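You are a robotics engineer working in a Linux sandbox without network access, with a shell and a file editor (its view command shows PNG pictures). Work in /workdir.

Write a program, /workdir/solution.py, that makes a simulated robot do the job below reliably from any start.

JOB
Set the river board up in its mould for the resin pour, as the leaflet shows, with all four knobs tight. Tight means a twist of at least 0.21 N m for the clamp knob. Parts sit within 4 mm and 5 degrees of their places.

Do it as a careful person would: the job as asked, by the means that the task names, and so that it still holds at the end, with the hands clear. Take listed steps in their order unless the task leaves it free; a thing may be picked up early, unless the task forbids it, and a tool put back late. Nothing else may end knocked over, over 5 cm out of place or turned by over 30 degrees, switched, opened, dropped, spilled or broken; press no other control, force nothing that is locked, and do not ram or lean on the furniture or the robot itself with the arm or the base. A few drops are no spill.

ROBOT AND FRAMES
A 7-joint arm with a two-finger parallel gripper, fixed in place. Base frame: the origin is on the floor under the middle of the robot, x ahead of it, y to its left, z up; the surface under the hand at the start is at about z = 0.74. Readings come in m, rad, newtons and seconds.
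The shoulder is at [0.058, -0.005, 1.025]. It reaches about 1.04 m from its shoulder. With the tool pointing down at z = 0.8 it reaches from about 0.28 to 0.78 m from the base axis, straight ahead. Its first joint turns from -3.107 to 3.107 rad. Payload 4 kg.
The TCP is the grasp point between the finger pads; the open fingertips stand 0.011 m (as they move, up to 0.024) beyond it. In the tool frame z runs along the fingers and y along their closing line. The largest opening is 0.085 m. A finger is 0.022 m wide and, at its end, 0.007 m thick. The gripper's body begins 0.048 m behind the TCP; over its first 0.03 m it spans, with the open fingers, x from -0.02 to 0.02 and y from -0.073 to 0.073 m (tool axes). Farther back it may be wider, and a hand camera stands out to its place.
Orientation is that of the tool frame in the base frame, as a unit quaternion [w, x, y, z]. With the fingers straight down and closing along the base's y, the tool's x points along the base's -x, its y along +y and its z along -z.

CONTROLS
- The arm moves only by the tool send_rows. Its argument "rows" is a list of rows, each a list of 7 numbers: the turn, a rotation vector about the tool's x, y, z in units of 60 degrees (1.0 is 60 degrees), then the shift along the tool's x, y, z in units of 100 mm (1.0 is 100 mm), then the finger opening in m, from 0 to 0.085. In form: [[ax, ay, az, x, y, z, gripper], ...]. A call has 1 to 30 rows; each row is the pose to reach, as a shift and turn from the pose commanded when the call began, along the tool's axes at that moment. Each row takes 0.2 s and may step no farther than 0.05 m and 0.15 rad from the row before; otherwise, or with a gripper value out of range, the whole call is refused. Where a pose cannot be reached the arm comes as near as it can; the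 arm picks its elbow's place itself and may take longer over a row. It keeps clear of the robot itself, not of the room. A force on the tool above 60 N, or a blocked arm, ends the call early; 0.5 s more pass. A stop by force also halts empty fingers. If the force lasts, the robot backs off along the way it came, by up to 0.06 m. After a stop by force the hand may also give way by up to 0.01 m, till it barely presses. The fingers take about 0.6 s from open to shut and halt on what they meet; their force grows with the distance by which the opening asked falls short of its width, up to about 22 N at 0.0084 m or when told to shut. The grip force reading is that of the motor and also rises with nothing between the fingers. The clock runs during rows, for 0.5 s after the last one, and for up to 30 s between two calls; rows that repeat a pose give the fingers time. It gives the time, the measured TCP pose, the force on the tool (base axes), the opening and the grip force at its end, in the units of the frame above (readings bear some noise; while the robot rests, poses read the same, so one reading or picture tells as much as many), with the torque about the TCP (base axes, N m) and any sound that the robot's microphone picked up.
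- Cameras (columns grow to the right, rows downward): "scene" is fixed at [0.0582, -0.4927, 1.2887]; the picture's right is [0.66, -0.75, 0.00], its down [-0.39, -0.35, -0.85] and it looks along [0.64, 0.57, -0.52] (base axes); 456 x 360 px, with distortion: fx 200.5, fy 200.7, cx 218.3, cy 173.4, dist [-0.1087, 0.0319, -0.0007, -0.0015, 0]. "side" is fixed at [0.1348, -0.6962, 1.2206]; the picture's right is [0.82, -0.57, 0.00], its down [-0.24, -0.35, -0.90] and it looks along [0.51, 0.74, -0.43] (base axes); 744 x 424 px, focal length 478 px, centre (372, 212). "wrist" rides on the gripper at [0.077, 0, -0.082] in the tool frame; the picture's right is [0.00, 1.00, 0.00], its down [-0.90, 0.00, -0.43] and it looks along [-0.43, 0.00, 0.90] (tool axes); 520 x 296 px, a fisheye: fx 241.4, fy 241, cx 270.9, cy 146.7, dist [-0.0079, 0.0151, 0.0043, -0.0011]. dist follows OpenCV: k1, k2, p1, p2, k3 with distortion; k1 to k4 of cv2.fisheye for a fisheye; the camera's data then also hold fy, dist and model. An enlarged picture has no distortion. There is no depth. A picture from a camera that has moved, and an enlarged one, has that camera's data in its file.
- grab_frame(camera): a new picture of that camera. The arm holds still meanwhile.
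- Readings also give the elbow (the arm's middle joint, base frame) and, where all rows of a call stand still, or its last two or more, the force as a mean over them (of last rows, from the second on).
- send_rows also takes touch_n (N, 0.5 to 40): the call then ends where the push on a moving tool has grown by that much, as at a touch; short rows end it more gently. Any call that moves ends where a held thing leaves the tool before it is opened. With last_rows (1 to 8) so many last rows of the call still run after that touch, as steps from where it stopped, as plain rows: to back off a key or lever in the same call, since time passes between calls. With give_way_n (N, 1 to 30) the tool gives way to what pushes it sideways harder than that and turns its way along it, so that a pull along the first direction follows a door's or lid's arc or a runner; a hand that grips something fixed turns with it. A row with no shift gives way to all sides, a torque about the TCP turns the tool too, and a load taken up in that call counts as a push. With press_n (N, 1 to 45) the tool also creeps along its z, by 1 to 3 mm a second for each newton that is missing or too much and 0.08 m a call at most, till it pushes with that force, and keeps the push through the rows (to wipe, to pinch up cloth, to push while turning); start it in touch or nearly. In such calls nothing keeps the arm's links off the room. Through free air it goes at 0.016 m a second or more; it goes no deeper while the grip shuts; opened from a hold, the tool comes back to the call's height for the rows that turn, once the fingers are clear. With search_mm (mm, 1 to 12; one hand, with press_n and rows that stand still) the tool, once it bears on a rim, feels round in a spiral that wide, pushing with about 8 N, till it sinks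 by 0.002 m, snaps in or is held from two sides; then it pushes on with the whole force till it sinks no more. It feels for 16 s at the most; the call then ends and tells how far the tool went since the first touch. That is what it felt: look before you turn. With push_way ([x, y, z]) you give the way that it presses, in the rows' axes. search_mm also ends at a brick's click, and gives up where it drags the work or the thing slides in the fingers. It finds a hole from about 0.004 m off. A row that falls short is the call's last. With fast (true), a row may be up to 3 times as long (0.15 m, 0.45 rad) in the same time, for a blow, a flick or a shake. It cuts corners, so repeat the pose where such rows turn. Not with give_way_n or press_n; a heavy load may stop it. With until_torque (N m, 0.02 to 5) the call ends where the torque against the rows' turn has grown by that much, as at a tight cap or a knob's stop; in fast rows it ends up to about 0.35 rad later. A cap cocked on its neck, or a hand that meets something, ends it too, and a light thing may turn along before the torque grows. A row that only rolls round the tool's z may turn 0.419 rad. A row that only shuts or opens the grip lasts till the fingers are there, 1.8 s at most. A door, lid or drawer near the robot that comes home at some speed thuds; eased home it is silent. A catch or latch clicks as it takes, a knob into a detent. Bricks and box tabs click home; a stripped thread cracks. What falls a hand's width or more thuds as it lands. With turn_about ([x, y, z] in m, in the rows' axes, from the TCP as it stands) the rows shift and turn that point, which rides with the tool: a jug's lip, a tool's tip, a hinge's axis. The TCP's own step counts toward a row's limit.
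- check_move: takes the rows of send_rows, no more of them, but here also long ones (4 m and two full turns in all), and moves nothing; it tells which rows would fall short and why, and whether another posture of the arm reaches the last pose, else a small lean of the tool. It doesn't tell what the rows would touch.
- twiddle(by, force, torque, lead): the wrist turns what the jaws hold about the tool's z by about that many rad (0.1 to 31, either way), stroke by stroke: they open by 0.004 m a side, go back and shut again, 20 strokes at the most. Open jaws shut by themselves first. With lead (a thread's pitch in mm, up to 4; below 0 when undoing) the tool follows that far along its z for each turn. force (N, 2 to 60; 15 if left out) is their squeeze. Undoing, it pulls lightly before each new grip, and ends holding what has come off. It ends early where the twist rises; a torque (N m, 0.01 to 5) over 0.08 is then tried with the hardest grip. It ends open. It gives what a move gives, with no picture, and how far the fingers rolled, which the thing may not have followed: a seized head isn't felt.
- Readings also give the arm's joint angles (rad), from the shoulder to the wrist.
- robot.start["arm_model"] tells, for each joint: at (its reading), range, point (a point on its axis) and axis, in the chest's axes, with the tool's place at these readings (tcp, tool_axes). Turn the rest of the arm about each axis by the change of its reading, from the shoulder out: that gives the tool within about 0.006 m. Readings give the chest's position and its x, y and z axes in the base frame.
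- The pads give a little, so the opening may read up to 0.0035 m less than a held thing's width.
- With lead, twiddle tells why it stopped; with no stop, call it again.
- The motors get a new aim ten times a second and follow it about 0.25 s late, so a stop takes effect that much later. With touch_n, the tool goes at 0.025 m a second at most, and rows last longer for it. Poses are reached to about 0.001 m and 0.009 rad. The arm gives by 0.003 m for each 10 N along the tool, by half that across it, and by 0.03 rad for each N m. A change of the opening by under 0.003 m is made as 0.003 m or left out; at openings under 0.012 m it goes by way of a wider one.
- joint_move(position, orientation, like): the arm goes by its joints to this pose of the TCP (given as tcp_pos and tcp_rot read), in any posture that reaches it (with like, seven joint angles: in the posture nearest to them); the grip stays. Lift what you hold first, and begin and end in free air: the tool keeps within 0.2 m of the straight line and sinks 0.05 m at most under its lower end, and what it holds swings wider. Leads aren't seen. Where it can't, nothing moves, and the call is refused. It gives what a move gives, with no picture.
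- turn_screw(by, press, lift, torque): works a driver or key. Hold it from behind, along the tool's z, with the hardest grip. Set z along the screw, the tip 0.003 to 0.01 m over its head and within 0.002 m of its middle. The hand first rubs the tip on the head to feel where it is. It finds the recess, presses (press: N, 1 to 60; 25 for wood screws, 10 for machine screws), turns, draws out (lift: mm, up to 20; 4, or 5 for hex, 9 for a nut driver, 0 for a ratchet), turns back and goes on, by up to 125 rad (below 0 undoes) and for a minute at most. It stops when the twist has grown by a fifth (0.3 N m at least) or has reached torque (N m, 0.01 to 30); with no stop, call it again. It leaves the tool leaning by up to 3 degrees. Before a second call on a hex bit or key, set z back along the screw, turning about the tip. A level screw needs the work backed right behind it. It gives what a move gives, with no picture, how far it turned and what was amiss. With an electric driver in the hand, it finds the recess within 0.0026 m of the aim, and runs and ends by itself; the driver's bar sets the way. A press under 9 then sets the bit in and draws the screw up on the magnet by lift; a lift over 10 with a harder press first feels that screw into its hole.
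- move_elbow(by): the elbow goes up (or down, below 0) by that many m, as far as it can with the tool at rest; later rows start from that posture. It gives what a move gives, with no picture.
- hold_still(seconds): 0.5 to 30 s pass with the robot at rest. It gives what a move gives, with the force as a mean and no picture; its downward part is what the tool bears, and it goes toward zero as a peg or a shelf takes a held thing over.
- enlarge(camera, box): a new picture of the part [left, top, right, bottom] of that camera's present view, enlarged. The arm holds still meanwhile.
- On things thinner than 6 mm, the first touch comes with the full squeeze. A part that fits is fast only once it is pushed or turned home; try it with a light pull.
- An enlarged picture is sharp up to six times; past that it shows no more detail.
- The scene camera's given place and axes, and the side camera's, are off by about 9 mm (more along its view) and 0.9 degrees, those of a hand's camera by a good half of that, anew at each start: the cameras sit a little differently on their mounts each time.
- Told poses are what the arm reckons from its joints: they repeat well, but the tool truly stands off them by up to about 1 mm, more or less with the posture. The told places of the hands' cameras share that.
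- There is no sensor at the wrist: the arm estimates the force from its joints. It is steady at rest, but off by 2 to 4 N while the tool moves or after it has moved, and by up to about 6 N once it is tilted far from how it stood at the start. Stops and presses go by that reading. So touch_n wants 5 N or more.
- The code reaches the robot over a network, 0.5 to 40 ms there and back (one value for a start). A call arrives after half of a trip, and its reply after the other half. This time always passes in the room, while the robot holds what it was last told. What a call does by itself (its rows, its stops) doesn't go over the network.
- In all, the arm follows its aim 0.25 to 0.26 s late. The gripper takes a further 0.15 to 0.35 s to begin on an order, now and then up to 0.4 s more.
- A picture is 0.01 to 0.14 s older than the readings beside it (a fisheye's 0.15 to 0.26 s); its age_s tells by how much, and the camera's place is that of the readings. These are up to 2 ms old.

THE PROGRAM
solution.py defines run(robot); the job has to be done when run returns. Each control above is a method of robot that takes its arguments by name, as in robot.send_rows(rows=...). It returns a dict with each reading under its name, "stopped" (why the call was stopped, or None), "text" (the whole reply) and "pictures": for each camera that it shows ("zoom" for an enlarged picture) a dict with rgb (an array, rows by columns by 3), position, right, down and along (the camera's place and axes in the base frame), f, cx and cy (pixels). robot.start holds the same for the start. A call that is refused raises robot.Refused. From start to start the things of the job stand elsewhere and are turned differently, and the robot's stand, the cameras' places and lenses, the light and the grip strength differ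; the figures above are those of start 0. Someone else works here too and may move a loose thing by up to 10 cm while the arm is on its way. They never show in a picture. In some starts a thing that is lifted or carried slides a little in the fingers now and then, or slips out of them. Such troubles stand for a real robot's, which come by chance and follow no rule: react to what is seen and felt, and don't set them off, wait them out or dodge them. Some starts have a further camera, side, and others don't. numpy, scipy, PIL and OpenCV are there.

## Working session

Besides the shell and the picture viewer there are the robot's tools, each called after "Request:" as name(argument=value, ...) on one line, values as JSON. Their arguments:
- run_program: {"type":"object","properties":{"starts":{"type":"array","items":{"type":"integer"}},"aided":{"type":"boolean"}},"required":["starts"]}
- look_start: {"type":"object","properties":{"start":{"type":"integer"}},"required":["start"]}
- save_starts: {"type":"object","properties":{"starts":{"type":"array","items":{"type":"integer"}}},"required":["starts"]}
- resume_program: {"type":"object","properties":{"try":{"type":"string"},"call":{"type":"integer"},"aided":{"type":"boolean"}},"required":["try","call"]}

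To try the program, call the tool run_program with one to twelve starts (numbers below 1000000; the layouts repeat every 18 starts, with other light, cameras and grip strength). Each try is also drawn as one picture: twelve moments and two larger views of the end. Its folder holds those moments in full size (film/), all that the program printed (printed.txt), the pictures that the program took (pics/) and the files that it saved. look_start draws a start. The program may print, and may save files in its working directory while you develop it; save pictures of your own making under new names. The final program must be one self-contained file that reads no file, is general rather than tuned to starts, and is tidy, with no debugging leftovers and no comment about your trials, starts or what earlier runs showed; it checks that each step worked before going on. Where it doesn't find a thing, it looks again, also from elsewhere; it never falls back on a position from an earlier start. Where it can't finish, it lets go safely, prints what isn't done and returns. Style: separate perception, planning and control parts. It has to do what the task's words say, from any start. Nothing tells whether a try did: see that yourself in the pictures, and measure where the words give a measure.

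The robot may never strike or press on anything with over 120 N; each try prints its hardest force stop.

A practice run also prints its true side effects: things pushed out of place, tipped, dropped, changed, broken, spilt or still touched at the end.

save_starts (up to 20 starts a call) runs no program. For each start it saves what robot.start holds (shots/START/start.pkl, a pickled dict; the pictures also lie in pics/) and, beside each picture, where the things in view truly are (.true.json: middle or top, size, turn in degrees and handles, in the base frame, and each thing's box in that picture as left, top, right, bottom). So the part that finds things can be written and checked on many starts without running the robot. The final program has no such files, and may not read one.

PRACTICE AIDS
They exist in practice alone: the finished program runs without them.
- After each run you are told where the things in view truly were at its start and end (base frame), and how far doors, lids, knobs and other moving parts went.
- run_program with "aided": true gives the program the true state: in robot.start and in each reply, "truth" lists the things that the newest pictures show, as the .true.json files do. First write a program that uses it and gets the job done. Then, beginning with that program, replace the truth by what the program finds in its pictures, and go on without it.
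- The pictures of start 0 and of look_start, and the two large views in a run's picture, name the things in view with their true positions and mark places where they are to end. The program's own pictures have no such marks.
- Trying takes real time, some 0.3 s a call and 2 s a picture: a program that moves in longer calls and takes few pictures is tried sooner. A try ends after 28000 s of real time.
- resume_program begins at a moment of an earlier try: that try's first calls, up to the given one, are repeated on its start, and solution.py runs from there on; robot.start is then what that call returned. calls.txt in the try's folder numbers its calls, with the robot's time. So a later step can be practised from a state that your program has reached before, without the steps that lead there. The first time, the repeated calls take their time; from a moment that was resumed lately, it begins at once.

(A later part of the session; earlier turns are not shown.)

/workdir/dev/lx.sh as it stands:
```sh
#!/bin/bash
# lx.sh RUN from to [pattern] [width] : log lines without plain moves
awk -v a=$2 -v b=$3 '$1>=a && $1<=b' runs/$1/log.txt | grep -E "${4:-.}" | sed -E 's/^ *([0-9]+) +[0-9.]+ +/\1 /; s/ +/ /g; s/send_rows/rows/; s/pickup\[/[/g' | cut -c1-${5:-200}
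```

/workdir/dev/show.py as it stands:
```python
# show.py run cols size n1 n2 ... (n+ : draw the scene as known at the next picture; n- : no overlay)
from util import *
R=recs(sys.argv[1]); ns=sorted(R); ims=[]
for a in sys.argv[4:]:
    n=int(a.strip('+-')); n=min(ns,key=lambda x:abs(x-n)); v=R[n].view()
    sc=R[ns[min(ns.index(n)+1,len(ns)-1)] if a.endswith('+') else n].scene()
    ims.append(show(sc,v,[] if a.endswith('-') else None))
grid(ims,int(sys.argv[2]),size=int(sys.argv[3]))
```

```bash
cd /workdir && cat src/4_sight.py
```

```text
PLAUSIBLE, DOUBTFUL, GOOD = 0.35, 0.45, 0.6      # qualities of a match
TABLE_HEIGHT, TRAY_HEIGHT = 0.74, 0.008
WORK_AREA = ((0.12, -0.65), (0.98, 0.92))


@dataclass(eq=False)
class Thing(Body):
    """A body of some kind, with the quality (0 to 1) of the match that gave its pose."""
    kind: Kind
    quality: float = 0
    setbacks: int = 0            # how often it couldn't be taken

    @property
    def is_on_end(self):
        return self.top - self.bottom > 0.06

    def overlaps(self, other, depth=4 * MM):
        if np.linalg.norm(self.position - other.position) > self.shape.radius + other.shape.radius:
            return False
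        middles = carry(self.pose, self.shape.face_points - depth * self.shape.face_normals)
        return (other.distance(middles, 0) < 0).mean() > 0.1


def distinct(found, others, least=PLAUSIBLE):
    """The finds of at least that quality that overlap neither a better one nor one of the others, best first."""
    chosen = []
    for thing in sorted(found, key=lambda thing: -thing.quality):
        if thing.quality > least and not any(thing.overlaps(other) for other in others + chosen):
            chosen.append(thing)
    return chosen


def resting(kind, up, support):
    """The pose at x = y = 0 of a thing that lies on a level support with that direction up."""
    frame = align(up, Z)
    frame[2, 3] = support - carry(frame, kind.shape.corners)[:, 2].min()
    return frame


class Plan:
    """How a resting thing looks from straight above, at the height that holds most of its outline."""

    def __init__(self, kind, up):
        shape, frame = kind.shape, resting(kind, up, 0)
        facing = shape.edge_faces @ up > 0.02
        drawn = (facing[:, 0] != facing[:, 1]) | (shape.is_mark & facing[:, 0])
        points, ways = carry(frame, shape.edge_points[drawn]), shape.edge_ways[drawn] @ frame[:3, :3].T
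        heights = np.sort(points[:, 2])
        crowd = (np.abs(heights - heights[:, None]) < 4 * MM).sum(1)
        self.level = heights[np.argmax(crowd > 0.9 * crowd.max())]
        near = (np.abs(points[:, 2] - self.level) < 16 * MM) & (np.abs(ways[:, 2]) < 0.7)
        self.edges = points[near] @ (1, 1j, 0)
        self.slants = np.exp(2j * np.angle(ways[near] @ (1, 1j, 0)))
        faces = carry(frame, shape.face_points[shape.face_normals @ up > 0.3])
        self.inside = faces[np.abs(faces[:, 2] - self.level) < 16 * MM] @ (1, 1j, 0)
        around = np.concatenate([self.edges + side * 6 * MM * np.sqrt(-self.slants) for side in (1, -1)])
        self.outside = around[np.abs(around[:, None] - faces @ (1, 1j, 0)).min(1) > 5.5 * MM]
        self.cell = max(2 * MM, shape.radius / 55)
        repeats = any(np.allclose(turn[:3, :3] @ up, up) and np.trace(turn) < 0.01 for turn in kind.same)
        span = np.pi if repeats or kind is LONG_WALL else 2 * np.pi
        count = 1 if kind.is_round and abs(up[2]) > 0.9 else int(span * shape.radius / (2 * self.cell)) + 1
        self.yaws = np.arange(count) * span / count

    def spectra(self, yaw, size):
        """The Fourier transforms of its edge and colour masks when it is turned by yaw."""
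        masks = np.zeros((3, *size), np.float32)
        slants = self.slants * np.exp(2j * yaw) / len(self.edges)
        for layer, points, values in ((0, self.edges, slants.real), (1, self.edges, slants.imag),
                                      (2, self.inside, 0.8 / len(self.inside)),
                                      (2, self.outside, -0.3 / len(self.outside))):
            cells = -points * np.exp(1j * yaw) / self.cell
            np.add.at(masks[layer], (np.round(cells.real).astype(int), np.round(cells.imag).astype(int)), values)
        return fft.rfft2(masks)


class Sight:
    """Finds things in views and measures their poses in the robot's base frame."""

    def __init__(self, table):
        self.mount = TOLD_MOUNT
        self.table = table
        self.top = np.float32([(0, -1), (1.2, -1), (1.2, 1), (0, 1)])      # the outline of the table's top
        self.plans = {}

    def camera(self, view):
        return view.tool @ self.mount

    def sighting(self, view, body, others):
        """The view, the body's shape, and what may hide the body, in the camera's frame."""
        back, eye = inverse(self.camera(view)), self.camera(view)[:3, 3]
        way, length = unit(body.position - eye), np.linalg.norm(body.position - eye)
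        hiders = [part.moved(inverse(self.mount)) for part in gripper(view.opening)]
        for other in others:
            nearest = eye + way * np.clip((other.position - eye) @ way, 0, length)
            if other is not body and np.linalg.norm(other.position - nearest) < other.shape.radius + body.shape.radius:
                hiders.append(other.moved(back))
        return view, body.shape, hiders

    def outline(self, view, body, others):
        return Outline(view, body.moved(inverse(self.camera(view))), self.sighting(view, body, others)[2], 2)

    def best_outline(self, views, body, others):
        return max((self.outline(view, body, others) for view in views), key=lambda outline: outline.share)

    def best_views(self, body, views, others, count=1):
        """The views that show the body best."""
        worth = [self.outline(view, body, others).share ** 2 / np.linalg.norm(body.position - self.camera(view)[:3, 3])
                 for view in views]
        return [views[i] for i in np.argsort(worth)[::-1][:count] if worth[i] > 0]

    def colour_match(self, view, thing, hiders):
        shape, body = thing.shape, thing.moved(inverse(self.camera(view)))
        rays = unit(inverse(body.pose)[:3, 3] - shape.face_points)
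        chosen = np.flatnonzero((rays * shape.face_normals).sum(1) > 0.3)
        chosen = chosen[::len(chosen) // 150 + 1]
        chosen = chosen[in_sight(view, carry(body.pose, shape.face_points[chosen]), [body, *hiders])]
        if not len(chosen):
            return 0
        pixels = view.project(carry(body.pose, shape.face_points[chosen]))
        return likeness(sample(view.image, pixels[None])[0], shape.face_colours[chosen]).mean()

    def refine(self, kind, guess, views, others, doubt, axes=np.eye(3), shown=0.15):
        """Fits a thing to the views. doubt: how far off the guess may be, along and about the axes.
        shown: how much of its outline one of the views should show."""
        body = Body(kind.shape, guess)
        sightings = [self.sighting(view, body, others) for view in views]
        backs = [inverse(self.camera(view)) for view in views]
        scale = max(view.focal / np.linalg.norm(carry(back, body.position)) for view, back in zip(views, backs))
        span = np.clip(2 * scale * np.hypot(max(doubt[:3]), 0.5 * max(doubt[3:]) * kind.shape.radius), 3, 40)
        step, outlines = match_edges(sightings, lambda x: [back @ nudge(guess, x, axes) for back in backs], doubt, span)
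        thing = Thing(kind.shape, nudge(guess, step, axes), kind)
        shares = np.array([outline.share for outline in outlines])
        edges = shares @ [outline.score() for outline in outlines] / max(shares.sum(), 0.01)
        colour = self.colour_match(views[shares.argmax()], thing, sightings[shares.argmax()][2])
        thing.quality = edges * min(1, 0.3 + 1.4 * colour) * min(1, shares.max() / shown) ** 2
        return thing

    def levels_under(self, body, others):
        """The heights of the table and of the other things' tops beneath a body, the likeliest first."""
        points = np.vstack([body.cloud()[::7], np.tile(body.position, (len(body.shape.cloud) // 7, 1))])
        heights = np.full(len(points), self.table)
        for other in others:
            top = other.position[2] if other.kind is BASE else other.top
            if other.kind is not LEAFLET:
                over = other.distance(points * (1, 1, 0) + (0, 0, top - MM), 0) < 0
                heights[over] = np.maximum(heights[over], top)
        levels, counts = np.unique(heights.round(3), return_counts=True)
        return levels[np.argsort(-counts)[:2]]

    def is_borne(self, body, others, play=5 * MM):
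        """Whether a body rests on the table, or on a tray or another thing."""
        cloud = body.cloud()
        height = cloud[:, 2].min() - self.table
        if height < -play or cv2.pointPolygonTest(self.top, body.position[:2].tolist(), True) < -3 * MM:
            return False
        below = cloud[::3] - play * Z
        return height < TRAY_HEIGHT + play or any(other.distance(below, 0).min() < 0 for other in others)

    def settle(self, kind, guess, views, others, off=4 * MM, thorough=False):
        """Fits a thing that lies about near the guess. It counts as level unless a tilt fits clearly better."""
        def best_of(starts, doubt, own_axes=False):
            fits = [self.refine(kind, start, views, others, doubt, start[:3, :3] if own_axes else np.eye(3), 0.6)
                    for start in starts]
            for thing in fits:
                if kind in KIT and thing.quality > PLAUSIBLE:
                    is_sunk = any(thing.overlaps(other) for other in others if other.kind in TRAYS)
                    thing.quality *= (0.8 if is_sunk else 1) * (1 if self.is_borne(thing, others) else 0.5)
            return max(fits, key=lambda thing: thing.quality)

        up = max(kind.rests + (X, -X), key=lambda rest: guess[2, :3] @ rest) if kind in KIT else kind.rests[0]
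        if kind.is_round and abs(guess[2, 2]) < 0.7:
            up = unit(guess[2, :3] * (1, 1, 0))
        level = align(guess[:3, :3] @ up, Z) @ pose(guess[:3, :3])
        height = resting(kind, up, 0)[2, 3]
        supports = self.levels_under(Body(kind.shape, guess), others) if kind in KIT else [guess[2, 3] - height]
        lookalikes = [HALF_TURN["z"]] if kind is LONG_WALL else [spin(np.pi * up)] if kind is KNOB else []
        starts = [shift((*guess[:2, 3], support + height)) @ level @ turn
                  for support in supports for turn in (np.eye(4), *lookalikes)]
        swing = 0.2 if kind.is_round else 1.5 * off / kind.shape.radius
        flat = best_of(starts, (off, off, 0.5 * MM if kind in KIT else off, 0.002, 0.002, swing))
        if kind not in KIT or (len(supports) == 1 and flat.quality > GOOD and not thorough):
            return flat
        starts = [flat.pose, guess]
        if kind.is_round:
            tilts = ((25, 60), (55, 45), (90, 30), (120, 60)) if thorough else ((25, 90),)
            starts += [spin(tilt * DEG * spin(way * DEG * Z)[:3, 0], flat.position)
                       for tilt, step in tilts for way in range(0, 360, step)]
        elif thorough and flat.quality < GOOD:
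            starts += [flat.pose @ spin(roll * DEG * X) for roll in (-25, -12, 12, 25)]
            starts += [shift(0.01 * Z) @ flat.pose @ spin(side * 0.015 / kind.shape.radius * Y) for side in (-1, 1)]
        pitch = 0.2 if kind.is_round else 5 * MM / kind.shape.radius
        tilted = best_of(starts, (off, off, off, 0.2 if kind.is_round else 0.1, pitch, pitch), own_axes=True)
        return tilted if tilted.quality > flat.quality + 0.08 else flat

    def ground_map(self, views, grid, colour):
        """Edge directions and the likeness of a colour at the points of a level grid."""
        total, weight = np.zeros((3, *grid.shape[:2]), np.float32), np.full(grid.shape[:2], 1e-9, np.float32)
        for view in views:
            points = carry(inverse(self.camera(view)), grid).astype(np.float32)
            pixels = view.project(points)
            fingers = np.zeros(view.image.shape[:2], np.float32)
            for part in gripper(view.opening):
                hull = cv2.convexHull(view.project(carry(inverse(self.mount), part.corners())).astype(np.int32))
                cv2.fillConvexPoly(fingers, hull, 1)
            seen = ndimage.binary_erosion(view.shows(points) & (sample(fingers, pixels) == 0), iterations=2)
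            image = sample(view.image, pixels)
            dy, dx = (cv2.Scharr(image, cv2.CV_32F, *order) / 32 for order in ((1, 0), (0, 1)))
            across = np.stack([(dy ** 2 - dx ** 2).sum(2), -2 * (dx * dy).sum(2)])
            power = np.hypot(*across) + 1e-6
            strength = clarity(np.sqrt(power) / (cv2.blur(image.mean(2), (3, 3)) + 20) / 2)
            trust = seen / (points ** 2).sum(2) ** 2
            total += trust * np.concatenate([across / power * strength, likeness(image, colour)[None]])
            weight += trust
        return total / weight

    def find_top(self, views):
        """Takes the largest stretch of wood at the table's height for the table's top, which is a rectangle."""
        xs, ys = np.arange(0, 1.2, 0.005), np.arange(-1, 1, 0.005)
        grid = np.stack(np.broadcast_arrays(xs[:, None], ys, self.table), -1)
        wood = ndimage.binary_opening(self.ground_map(views, grid, PALE_WOOD)[2] > 0.2, iterations=2)
        labels, _ = ndimage.label(ndimage.binary_dilation(wood, iterations=10))
        if wood.sum() > 4000:
            largest = wood & (labels == np.bincount(labels[wood]).argmax())
            self.top = cv2.boxPoints(cv2.minAreaRect(grid[largest][:, :2].astype(np.float32)))

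    def candidates(self, kind, up, views, area, support):
        """The poses within an area (low and high corner) where the thing's plan matches, best first."""
        plan = self.plans.get((kind, tuple(up))) or self.plans.setdefault((kind, tuple(up)), Plan(kind, up))
        low = np.array(area[0]) - kind.shape.radius
        size = [fft.next_fast_len(int(n), True) for n in (np.array(area[1]) + kind.shape.radius - low) / plan.cell]
        xs, ys = (start + np.arange(n) * plan.cell for start, n in zip(low, size))
        grid = np.stack(np.broadcast_arrays(xs[:, None], ys, support + plan.level), -1)
        ground = fft.rfft2(self.ground_map(views, grid, kind.shape.colour).astype(np.float32))
        best, yaws = np.zeros(size), np.zeros(size)
        for yaw in plan.yaws:
            match = fft.irfft2((ground * plan.spectra(yaw, size)).sum(0), size)
            yaws[match > best] = yaw
            best = np.maximum(best, match)
        peaks = [(i, j) for i, j in np.argwhere((best == ndimage.maximum_filter(best, 9)) & (best > 0.4))
                 if cv2.pointPolygonTest(self.top, (xs[i], ys[j]), True) > -3 * MM]
        return [shift((xs[i], ys[j], 0)) @ spin(yaws[i, j] * Z) @ resting(kind, up, support)
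                for i, j in sorted(peaks, key=lambda peak: -best[peak])[:60]]

    def search(self, kind, views, area, others, count, supports=(4 * MM,), shunned=()):
        """Up to count things of a kind, apart from the others and from the shunned finds, best first."""
        found, taken = [], [thing for thing in (*others, *shunned) if thing.kind not in TRAYS]

        def fits(guesses, thorough=False):
            for guess in guesses:
                body = Thing(kind.shape, guess, kind)
                known = [thing for thing in others + found if thing.kind in KIT and thing.quality > GOOD]
                if self.is_borne(body, others, 0.012) and not any(body.overlaps(other) for other in known):
< truncated lines 255-275 >
...und = []
        for guess in self.candidates(kinds[0], kinds[0].rests[0], views, WORK_AREA, self.table + support)[:count + 3]:
            seeing = self.best_views(Body(kinds[0].shape, guess), views, others, 4)
            for kind, off in itertools.product(kinds if seeing else (), (4 * MM, 12 * MM)):
                rough = self.refine(kind, guess, seeing, others, (off, off, 1e-6, 1e-6, 1e-6, 4 * off))
                found.append(self.refine(kind, rough.pose, seeing, others, (3 * MM, 3 * MM, 1e-6, 1e-6, 1e-6, 0.01)))
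        return distinct(found, others, PLAUSIBLE / 2)[:count]

    def calibrate(self, base, base_view, finger_view):
        """Measures where the camera sits on the hand, from the fingers and from the level base."""
        pads, backs = gripper(finger_view.opening)[:2], gripper(finger_view.opening)[2:]

        def finger_sightings():
            return [(finger_view, pad.shape, [part.moved(inverse(self.mount)) for part in backs]) for pad in pads]

        def finger_poses(step):
            return [inverse(nudge(self.mount, step)) @ pad.pose for pad in pads]

        def all_poses(step):
            return finger_poses(step[:6]) + [inverse(base_view.tool @ nudge(self.mount, step[:6]))
                                             @ nudge(base.pose, step[6:])]

        def finger_fit(depth):
            self.mount = TOLD_MOUNT @ shift(depth * MM * Z)
            for off, span in ((6 * MM, 45), (3 * MM, 12)):
                step, outlines = match_edges(finger_sightings(), finger_poses, [off] * 3 + [0.004] * 3, span)
                self.mount = nudge(self.mount, step)
            return min(outline.score() for outline in outlines), self.mount

        self.mount = max(map(finger_fit, (0, 12, -12)), key=lambda fit: fit[0])[1]
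        base = self.refine(BASE, base.pose, [base_view], [], [6 * MM] * 3 + [0.012, 0.012, 0.02])
        base.pose = levelled(base.pose)
        for span in (10, 3):
            doubt = [2 * MM] * 3 + [0.01] * 3 + [4 * MM] * 3 + [1e-6, 1e-6, 0.01]
            sightings = finger_sightings() + [self.sighting(base_view, base, [])]
            step, outlines = match_edges(sightings, all_poses, doubt, span)
            self.mount, base.pose = nudge(self.mount, step[:6]), nudge(base.pose, step[6:])
        self.table = base.bottom
        base.quality = min(outline.score() for outline in outlines)
        return base

    def in_hand(self, held, view, is_clear):
        """Fits a held thing (tool frame), which may have slid or swung between the pads. If it is clear of
        other parts, whose edges would mislead, it is also tried far along its length and cocked."""
        grip = shift((fingertip(view.opening) - 8 * MM) * Z)

        def fit(slide, turn, doubt):
            guess = view.tool @ grip @ spin(turn * DEG, np.multiply(slide, MM)) @ inverse(grip) @ held.pose
            return self.refine(held.kind, guess, [view], [], doubt, view.tool[:3, :3])

        def fits(slides, swings):
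            doubt = (2 * MM, 0.7 * MM, 3 * MM, 0.005, 0.04, 0.012)
            return [fit(slide, swing * Y, doubt) for swing in swings for slide in slides]

        def merit(thing, caution=1):
            return thing.quality - caution * np.dot(apart(thing.pose, view.tool @ held.pose), (8, 0.3))

        best = fit((0, 0, 0), 0 * Y, (0.4 * MM, 0.5 * MM, 0.7 * MM, 0.003, 0.004, 0.012))
        if best.quality < 0.8:
            slid = max(fits(((0, 0, 0), (0, 0, 7), (8, 0, 3), (-8, 0, 3)), (0, 7, -7, 15, -15, 25, -25)), key=merit)
            ray = unit(best.position - self.camera(view)[:3, 3])      # one view tells little about a shift along it
            if merit(slid) > best.quality + 0.08 + min(40 * abs((slid.position - best.position) @ ray), 0.17):
                best = slid
        if best.quality < 0.55:
            others = fits(np.outer((7, 14, 21, 28), -view.tool[2, :3]), (0, 10, -10, 20, -20, 35, -35))
            if is_clear and not held.kind.is_round:
                others += fits(np.outer(np.linspace(-0.5, 0.5, 12) * held.shape.radius / MM, held.pose[:3, 0]), (0,))
                others += [fit((0, 0, 2), cock * X, [2 * MM] * 3 + [0.04] * 3) for cock in (5, -5, 10, -10, 15, -15)]
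            best = max((thing for thing in others if thing.quality > max(best.quality + 0.15, 0.55)),
                       key=lambda thing: merit(thing, 0.5), default=best)
        return Thing(held.shape, inverse(view.tool) @ best.pose, held.kind, best.quality)


class Scene:
    """What is known of the things on the table. The mould's base is fixed; rejected holds the finds
    that turned out to be false or of no use, so that a search doesn't bring them up again."""

    def __init__(self):
        self.sight = Sight(TABLE_HEIGHT)
        self.base = None
        self.fixtures, self.loose, self.rejected, self.placed = [], [], [], {}

    def things(self, without=None):
        every = [self.base, *self.fixtures, *self.loose, *self.placed.values()]
        return [thing for thing in every if thing is not None and thing is not without]

    def loose_of(self, kind):
        return [thing for thing in self.loose if thing.kind is kind]

    def empty_slots(self):
        return [slot for slot in itertools.chain(*STEPS.values()) if slot not in self.placed]

    def missing(self, kind):
        return kind.count - sum(thing.kind is kind for thing in self.things())

    def reject(self, thing):
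        if thing in self.loose:
            self.loose.remove(thing)
        self.rejected.append(thing)

    def readmit(self):
        """Forgets what was rejected, and takes the better finds back where a part is still missing."""
        for thing in distinct(self.rejected, [*self.loose, *self.placed.values()], DOUBTFUL):
            if self.missing(thing.kind) > 0:
                self.loose.append(replace(thing, setbacks=0))
        self.rejected = []

    def is_over_mould(self, frame):
        return self.base.shape.solids[0].outline_distance((inverse(self.base.pose) @ frame)[None, :3, 3])[0] < 0

    def search_fixtures(self, views):
        """Finds the table's top, the base, the leaflet and the trays."""
        self.sight.find_top(views)
        self.fixtures = []
        if self.base is None:
            self.base = next(iter(self.sight.search(BASE, views, WORK_AREA, [], 1, (0,))), None)
        for kinds, count, support in (([LEAFLET], 1, 4 * MM), (TRAYS, 2, 0)):
            self.fixtures += self.sight.search_fixture(kinds, count, support, views, self.things())

    def search_parts(self, views, area=WORK_AREA, kinds=KIT, supports=(4 * MM,), least=PLAUSIBLE):
        """Finds the parts that aren't accounted for."""
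        for kind in kinds:
            if self.missing(kind) > 0:
                shunned = [thing for thing in self.rejected if thing.kind is kind]
                found = self.sight.search(kind, views, area, self.things(), self.missing(kind), supports, shunned)
                self.loose += [thing for thing in found if thing.quality > least]

    def search_near(self, position, kind, views):
        """Looks for a part that was moved or dropped, also on top of other things."""
        area = (position[:2] - 0.18, position[:2] + 0.18)
        self.search_parts(views, area, [kind], np.array([4, 22, 42, 60]) * MM, DOUBTFUL)

    def review(self, views, wanted=None):
        """Measures the wanted part anew and checks that the other loose parts in view are where they were."""
        gone = []
        for thing in list(self.loose):
            others = self.things(thing)
            best = self.sight.best_outline(views, thing, others)
            if thing is wanted or (best.share > 0.5 and best.score() < GOOD):
                found = self.sight.settle(thing.kind, thing.pose, views, others, thorough=thing is wanted)
                thing.pose, thing.quality = found.pose, found.quality
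                if thing.quality < (DOUBTFUL / 2 if thing.is_on_end else DOUBTFUL):      # end-on, little of it shows
                    self.loose.remove(thing)
                    gone.append(thing)
        for thing in gone:
            self.search_near(thing.position, thing.kind, views)

    def measure_guides(self, slot, views, held=()):
        """Measures anew the base with its studs, and the parts that guide another into its slot.
        Returns how well each of them matched."""
        qualities = []
        for thing in [self.base, *(self.placed[guide] for guide in dict.fromkeys(self.guides(slot)))]:
            doubt = (0.7 * MM, 0.7 * MM, 0.1 * MM, 1e-6, 1e-6, 0.003)
            found = self.sight.refine(thing.kind, thing.pose, views, [*self.things(thing), *held], doubt)
            qualities.append(found.quality)
            if found.quality > DOUBTFUL:
                thing.pose = found.pose
        return np.array(qualities)

    def follow_base(self, views):
        """Finds the base again where it has been pushed; the parts on it have gone along."""
        doubts = [(off, off, 1e-6, 1e-6, 1e-6, 8 * off) for off in (MM, 4 * MM, 12 * MM)]
        fits = [self.sight.refine(BASE, self.base.pose, views, self.things(self.base), doubt) for doubt in doubts]
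        found = max(fits, key=lambda thing: thing.quality)
        if found.quality > max(fits[0].quality + 0.1, PLAUSIBLE):
            step = found.pose @ inverse(self.base.pose)
            for thing in (self.base, *self.placed.values()):
                thing.pose = step @ thing.pose

    def guides(self, slot):
        """The filled slot that guides each end of a part."""
        options = [other for other in self.placed if other.kind in slot.guides]
        return [min(options, key=lambda other: Body(other.kind.shape, other.pose).distance(end[None], 1)[0])
                for end in ends_of(slot)] if options else []

    def goal(self, slot):
        """Where a part belongs, going by the base and by the parts that guide its ends.
        Nothing confines a pad, so it goes midway between the two."""
        goal, guides = self.base.pose @ slot.pose, self.guides(slot)
        if not guides:
            return goal
        first, last = (carry(self.placed[guide].pose @ inverse(guide.pose), end) * (1, 1, 0)
                       for guide, end in zip(guides, ends_of(slot)))
        turn = align(goal[:3, 0], unit(last - first))[:3, :3]
        guided = pose(turn @ goal[:3, :3], (first + last) / 2 + goal[2, 3] * Z)
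        return blend(goal, guided, 0.5) if slot.kind is PAD else guided

    def entry(self, slot, share=1):
        """Where a part is set down: short of its place by the stroke that follows, or by a share of it."""
        return shift(-share * self.base.pose[:3, :3] @ slot.stroke) @ self.goal(slot)

    def find_at(self, slot, views):
        """The best match of a slot's part at its place, or else somewhere along its stroke."""
        others = self.things(self.placed.get(slot))
        tilt = 0.002 if slot.kind is PAD else min(0.5 * MM / slot.kind.shape.radius, 0.015)
        best = None
        for share, off in itertools.product((0, 0.35, 0.7, 1) if slot.stroke.any() else (0,), (1.5 * MM, 4 * MM)):
            doubt = (off, off, off / 2, tilt, tilt, 10 * off)
            thing = self.sight.refine(slot.kind, self.entry(slot, share), views, others, doubt)
            if best is None or thing.quality > best.quality + 0.05:
                best = thing
        return best

    def in_slot(self, slot, thing):
        """Of the poses in which a part looks as it does, the one that is turned least from the slot's."""
        place = self.base.pose @ slot.pose
        return min((thing.pose @ turn for turn in slot.kind.same), key=lambda like: apart(like, place)[1])

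    def shortfall(self, slot, thing):
        """How much of its stroke a part that lies in a slot still has to go; None if it doesn't lie in it."""
        like = inverse(self.base.pose) @ self.in_slot(slot, thing)
        place = blend(slot.pose, inverse(self.base.pose) @ self.goal(slot), 0.5)
        turned = np.arccos(min(like[2, 2], 1)) if slot.kind.is_round else apart(like, place)[1]
        miss, way = (place - like)[:3, 3], unit(slot.stroke)
        miss[2] = min(miss[2], 0)                # it can't be lower than its place
        ahead = np.clip(miss @ way, 0, slot.stroke @ way + 3 * MM)
        x, y, z = miss - ahead * way
        is_in_line = np.hypot(x, y) < 3 * MM and abs(z) < 4 * MM and turned < 4 * DEG
        return ahead if is_in_line and thing.quality > PLAUSIBLE else None

    def confirm(self, slot, views, least=PLAUSIBLE):
        """Whether the views show a slot's part in its place, with at least that quality. If so, it counts as placed."""
        found = self.find_at(slot, views)
        is_confirmed = found.quality > least and self.is_home(slot, found)
        if is_confirmed:
            self.claim(slot, found)
        return is_confirmed

    def doubted(self, views):
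        """Checks the whole mould, where a part that had been lost sight of may turn out to be in its place.
        Returns the slots whose parts seem to have shifted."""
        self.follow_base(views)
        for slot in self.empty_slots():
            if self.missing(slot.kind) > 0:
                self.confirm(slot, views, GOOD)
        outlines = {slot: self.sight.best_outline(views, part, self.things(part))
                    for slot, part in self.placed.items() if part.kind is not KNOB}
        return [slot for slot, outline in outlines.items()
                if outline.share > 0.5 and outline.score() < GOOD and not self.confirm(slot, views)]

    def vacate(self, slots, views):
        """Counts the parts of these slots as loose again, and looks where they are."""
        for part in [self.placed.pop(slot) for slot in slots]:
            self.search_near(part.position, part.kind, views)

    def strays(self):
        """The loose parts on the mould that are in the way of the next step, the topmost first.
        A slab can't go back in while there are keys, so these then count as loose too."""
        kind = self.empty_slots()[0].kind
        if kind in SLABS and self.loose_of(kind):
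            self.loose += [self.placed.pop(slot) for slot in STEPS["keys"] if slot in self.placed]
        found = [thing for thing in self.loose
                 if self.is_over_mould(thing.pose) and thing.quality > DOUBTFUL and thing.setbacks < 3]
        return [] if [thing.kind for thing in found] == [kind] else sorted(found, key=lambda thing: -thing.top)

    def is_home(self, slot, thing):
        shortfall = self.shortfall(slot, thing)
        return shortfall is not None and shortfall < 2.5 * MM

    def claim(self, slot, thing):
        """Records a part as placed."""
        like = self.in_slot(slot, thing)
        like[2, 3] = self.goal(slot)[2, 3]
        self.placed[slot] = replace(thing, pose=levelled(like))


def ends_of(slot):
    return carry(slot.pose, np.outer((-0.5, 0.5), X) * slot.kind.shape.size[0])
```

```bash
cd /workdir && python dev/show.py 040_start7036 2 700 160 165 172 240; bash dev/lx.sh 040_start7036 257 340 2>&1 | cut -c1-170 | head -70
```

```text
257 . rows 2 (440.0 -248.5 950.1 | -38.9 -12.1 180.0) w53.6 F [ 3.2 0.2 -0.3] q [ 0.3 1.9 0.8 -0. ] 
260 . rows 2 (388.5 -310.4 949.6 | -38.9 -12.1 -179.7) w53.6 F [ 0.8 1. -1.5] q [0.3 1.9 0.8 0.3] 
262 review [v259 v262] pale slab(459.8 -316.9 750.4 | -1.5 -0.0 -0.0)q0.71 gone [] 0.5s
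262 < transfer pale slab(459.8 -316.9 750.4 | -1.5 -0.0 -0.0)q0.71 -> transfer[[(24.0 1.7 17.2 | 0.0 0.0 180.0) w41.3 b15 o63.3 c1.07] goal(608.7 230.2 769.6 | -90.5 0.0 
262 > pick [pale slab(459.8 -316.9 750.4 | -1.5 -0.0 -0.0)q0.71 [(24.0 1.7 17.2 | 0.0 0.0 180.0) w41.3 b15 o63.3 c1.07] [v259 v262]] 
263 . rows 1 (389.0 -310.1 949.7 | -38.9 -12.1 180.0) w63.6 F [ 0.7 1.1 -1.5] q [0.3 1.9 0.8 0.2] 
264 . rows 6 (483.5 -314.8 816.7 | -1.5 -0.1 179.9) w63.6 F [2.9 1.9 0.2] q [0.1 1.5 0.9 0.7] 
267 . rows 2 (484.2 -315.2 790.4 | -1.5 -0.0 179.9) w63.6 F [1.7 0.7 0.2] q [0.1 1.5 0.8 0.7] 
268 . rows 6 {'touch_n': 8} (483.7 -315.1 767.7 | -1.5 -0.1 179.9) w63.6 F [ 0.9 0.6 -0.4] q [0.1 1.6 0.8 0.7] 
269 . rows 1 (483.7 -315.0 767.7 | -1.4 -0.1 179.9) w42.0 F [0.8 1.2 5.6] q [0.1 1.6 0.8 0.7] 
270 . rows 5 (483.8 -314.9 826.6 | -1.4 -0.2 179.8) w21.7 F [ 2. 0.7 -2.1] q [0.1 1.5 0.9 0.7] stopped in row 5: the held thing left the tool; the commanded pose is now t
270 > insert [slot pale slab[ 0. 47.] transfer[[(24.0 1.7 17.2 | 0.0 0.0 180.0) w41.3 b15 o63.3 c1.07] goal(608.7 230.2 769.6 | -90.5 0.0 0.0) o47.3 c1.74]] 
271 . rows 16 (579.9 207.6 880.4 | -90.4 -0.2 -179.8) w0.0 F [ 1.9 -1.4 -1.6] q [ 0.5 1.3 1.1 -1.7] 
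271 ! insert the pale slab slipped out of the fingers
271 ! fill the pale slab slipped out of the fingers
271 > recover [] 
272 . rows 2 {'touch_n': 15} (579.3 207.9 931.1 | -90.3 -0.1 -179.8) w0.0 F [ 2.9 1.2 -0.9] q [ 0.6 1.3 1.3 -1.7] 
273 . rows 1 (579.5 208.0 931.3 | -90.3 -0.1 -179.8) w85.1 F [ 3.1 1. -1. ] q [ 0.6 1.3 1.3 -1.7] 
274 . rows 17 (504.0 254.6 992.9 | 24.0 -11.9 179.8) w85.1 F [0.4 1.7 0.5] q [ 0.1 1.6 1. -0.1] 
277 . rows 3 (544.3 163.1 992.9 | 24.0 -11.8 179.9) w85.1 F [0.3 1.9 0.3] q [0.1 1.6 1. 0.2] 
279 < search pale slab -> [] 31.6s
279 > look_at_mould [] 
280 . rows 2 (509.5 244.8 982.9 | 24.0 -11.9 179.6) w85.1 F [ 1.1 -0.9 0.1] q [ 0.1 1.6 0.9 -0.1] 
283 . rows 2 (541.5 171.9 983.2 | 24.1 -11.9 179.9) w85.1 F [0.1 0.1 0.7] q [0.1 1.6 0.9 0.2] 
285 > fill [slot pale slab[ 0. 47.]] 
285 > survey [-4] 
286 . rows 14 (381.1 -253.1 1096.4 | -39.0 -10.1 179.9) w85.1 F [1.5 1.2 0.4] q [0.5 1.6 1.3 0.1] 
289 . rows 7 (488.7 -436.0 1088.8 | -45.9 -18.1 -180.0) w85.1 F [ 1.3 0.9 -2.8] q [0.6 1.1 1.3 0.2] 
292 . move_elbow 0 {'by': 0.2} (489.1 -435.7 1089.1 | -45.9 -18.1 -180.0) w85.1 F [ 2.2 0.7 -2.7] q [0.4 1.1 1.2 0.1] 
293 . rows 10 (651.6 -165.4 1089.2 | -16.0 -18.0 179.7) w85.1 F [ 1. 0.3 -0.5] q [0.3 1.1 1.2 0.1] 
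296 . rows 10 (657.1 151.7 1088.2 | 14.3 -18.0 179.5) w85.1 F [1.7 0.8 1. ] q [0.1 1.1 1.2 0. ] 
299 . rows 10 (503.3 428.1 1087.7 | 44.2 -17.9 -179.9) w85.1 F [-1.1 -0.9 -1.1] q [-0.1 1.1 1.2 -0. ] 
302 . rows 6 (371.8 270.5 1095.5 | 41.0 -10.1 179.8) w85.1 F [ 3.3 -0.7 -1.9] q [-0.1 1.6 1.3 -0. ] 
305 . rows 9 (472.1 11.7 1096.0 | 1.3 -10.0 -180.0) w85.1 F [ 2.9 -0.5 -0.6] q [0.2 1.6 1.3 0. ] 
307 review [v288 v291 v295 v298 v301 v304 v307] None gone [] 2.3s
307 < search pale slab -> [] 24.3s
307 > look_at_mould [60] 
308 . rows 16 (498.0 214.2 977.8 | 69.3 -8.4 171.4) w85.1 F [ 0.2 1.1 -0.4] q [-0. 1.7 0.9 0.7] 
311 . rows 3 (571.4 184.6 990.0 | 69.2 -8.5 171.6) w85.1 F [ 0.7 -1.5 -0.6] q [-0. 1.5 1. 0.9] 
313 < find_at slot pale slab[ 0. 47.] -> pale slab(627.0 229.3 769.6 | -90.0 -0.0 0.0)q0.01
313 < search pale slab -> [] 36.4s
313 > survey [8] 
314 . rows 20 (471.7 -137.1 1078.8 | -10.7 -10.4 178.5) w85.1 F [ 1.3 -0.3 -1.1] q [0.3 1.6 1.2 0.2] 
315 . rows 4 (427.7 -180.6 1096.5 | -27.0 -10.5 -179.8) w85.1 F [2.6 1.4 1. ] q [0.4 1.6 1.3 0. ] 
318 . rows 7 (571.8 -338.6 1089.4 | -33.5 -18.0 -180.0) w85.1 F [ 1.7 0.6 -0.8] q [0.5 1.1 1.3 0.2] 
321 . rows 10 (674.1 -39.0 1089.7 | -4.1 -18.2 -179.9) w85.1 F [ 1.3 -2.2 0.4] q [0.3 1.1 1.2 0.1] 
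324 . rows 10 (613.2 272.7 1088.4 | 26.2 -18.1 179.6) w85.1 F [ 1.1 -0.4 -0.6] q [0.2 1.1 1.2 0.1] 
327 . rows 10 (405.3 511.1 1087.1 | 56.2 -17.8 179.7) w85.1 F [ 1.7 -2.8 -0.5] q [0. 1.1 1.2 0. ] 
330 . rows 6 (309.0 330.3 1094.5 | 52.9 -10.0 179.9) w85.1 F [ 0.9 0.5 -0.5] q [0. 1.6 1.3 0. ] 
333 . rows 9 (461.7 95.7 1095.6 | 13.0 -9.9 -179.9) w85.1 F [-0.4 -1.3 0.8] q [0.3 1.6 1.3 0. ] 
335 review [v317 v320 v323 v326 v329 v332 v335] None gone [] 1.2s
335 < search pale slab -> [] 21.1s
335 > look_at_mould [-60] 
336 . rows 6 (539.0 256.8 989.9 | -21.8 -8.8 -171.5) w85.1 F [ 1.1 -0.4 -0.1] q [ 0.4 1.5 1. -0.7] 
339 . rows 2 (511.4 184.0 978.7 | -21.8 -8.8 -171.5) w85.1 F [ 1.2 -0.8 -1.4] q [ 0.4 1.7 0.9 -0.6] 
```

View /workdir/tmp/m.png

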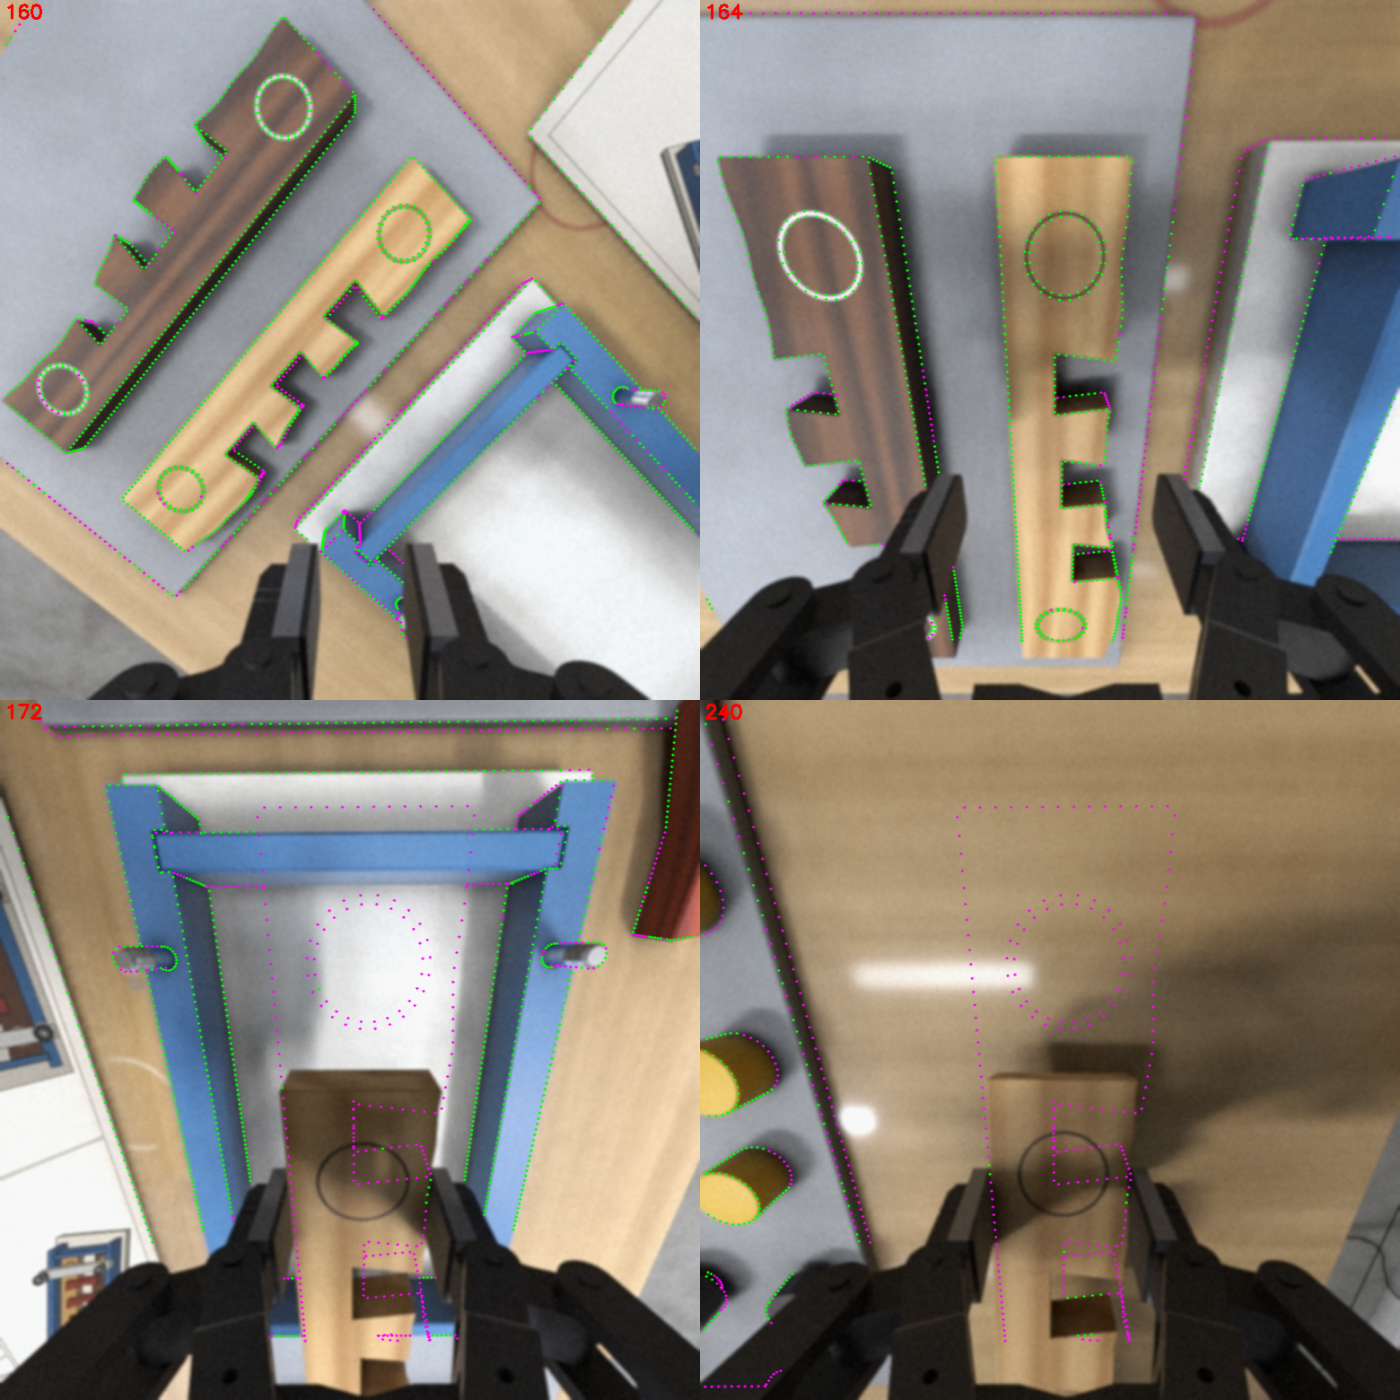

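```bash
cd /workdir && bash dev/lx.sh 040_start7036 340 460 '[<>!]' 2>&1 | cut -c1-200 | head -60; python dev/show.py 040_start7036 2 700 288 291 317 320
```

```text
341 < find_at slot pale slab[ 0. 47.] -> pale slab(624.9 229.7 769.9 | -90.1 0.0 0.0)q0.01
341 < search pale slab -> [] 34.4s
341 > survey [-12] 
364 < search pale slab -> [pale slab(463.3 -319.2 749.6 | -0.8 -0.0 0.0)q0.54] 20.9s
364 > inspect [pale slab(463.3 -319.2 749.6 | -0.8 -0.0 0.0)q0.54 0] 
370 < transfer pale slab(463.1 -318.7 750.3 | -0.9 -0.0 -0.0)q0.70 -> transfer[[(24.0 1.7 17.2 | 0.0 0.0 180.0) w41.3 b15 o63.3 c1.07] goal(608.6 230.3 769.6 | -90.6 0.0 0.0) o47.3 c1.74] 
370 > pick [pale slab(463.1 -318.7 750.3 | -0.9 -0.0 -0.0)q0.70 [(24.0 1.7 17.2 | 0.0 0.0 180.0) w41.3 b15 o63.3 c1.07] [v367 v370]] 
378 > insert [slot pale slab[ 0. 47.] transfer[[(24.0 1.7 17.2 | 0.0 0.0 180.0) w41.3 b15 o63.3 c1.07] goal(608.6 230.3 769.6 | -90.6 0.0 0.0) o47.3 c1.74]] 
381 < in_hand -> pale slab(-24.0 1.8 17.4 | -0.2 -0.2 -180.0)q0.64 1.1s
382 > lower [(610.2 206.5 787.1 | -90.7 -0.2 180.0) 0.0400] 
384 < lower -> 0.0011 
384 > release [0.0473] 
386 > push_home [slot pale slab[ 0. 47.] pale slab(608.9 230.2 770.7 | -90.5 -0.0 -0.0)q0.64] 
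394 > look_at_mould [0] 
400 < find_at slot pale slab[ 0. 47.] -> pale slab(627.9 230.8 770.3 | -90.1 -0.0 0.0)q0.76
400 > fill [slot dark slab[ 0. -47.]] 
400 > inspect [dark slab(549.8 547.2 758.1 | -0.1 -0.0 0.0)q0.66 0] 
406 < transfer dark slab(549.5 547.4 758.3 | -0.1 0.0 0.0)q0.73 -> transfer[[(-24.0 1.7 16.1 | 0.0 0.0 180.0) w48.1 b15 o70.1 c1.08] goal(552.3 231.2 769.6 | -90.4 0.0 0.0) o58.1 c2.09] 
406 > pick [dark slab(549.5 547.4 758.3 | -0.1 0.0 0.0)q0.73 [(-24.0 1.7 16.1 | 0.0 0.0 180.0) w48.1 b15 o70.1 c1.08] [v403 v406]] 
414 > insert [slot dark slab[ 0. -47.] transfer[[(-24.0 1.7 16.1 | 0.0 0.0 180.0) w48.1 b15 o70.1 c1.08] goal(552.3 231.2 769.6 | -90.4 0.0 0.0) o58.1 c2.09]] 
418 < in_hand -> dark slab(24.1 2.1 16.9 | 1.0 0.2 179.9)q0.70 1.8s
419 > lower [(554.2 255.3 786.5 | -89.4 0.2 -179.9) 0.0400] 
421 < lower -> 0.0011 
421 > release [0.0581] 
423 > push_home [slot dark slab[ 0. -47.] dark slab(553.4 231.9 770.7 | -90.8 -0.0 -0.1)q0.70] 
430 > look_at_mould [0] 
436 < find_at slot dark slab[ 0. -47.] -> dark slab(532.2 231.1 770.3 | -90.1 0.0 0.1)q0.70
436 > fill [slot key[0. 3.]] 
436 > inspect [key(439.4 -33.1 763.1 | -0.0 0.0 -0.0)q0.77 0] 
442 < transfer key(438.9 -32.6 762.2 | -0.0 0.0 -0.2)q0.70 -> transfer[[(0.0 0.0 19.3 | 0.0 0.0 180.0) w15.1 b20 o37.1 c0.14] goal(582.8 230.9 774.6 | -0.2 0.0 0.0) o25.1 c0.14] 
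442 > pick [key(438.9 -32.6 762.2 | -0.0 0.0 -0.2)q0.70 [(0.0 0.0 19.3 | 0.0 0.0 180.0) w15.1 b20 o37.1 c0.14] [v439 v442]] 
450 > insert [slot key[0. 3.] transfer[[(0.0 0.0 19.3 | 0.0 0.0 180.0) w15.1 b20 o37.1 c0.14] goal(582.8 230.9 774.6 | -0.2 0.0 0.0) o25.1 c0.14]] 
453 < in_hand -> key(-0.3 0.1 18.4 | 0.0 0.1 -179.9)q0.79 1.0s
454 > lower [(582.3 231.3 793.0 | -0.1 0.1 179.9) 0.0200] 
456 < lower -> -0.0002 
456 > release [0.0251] 
458 > look_at_mould [0] 
```

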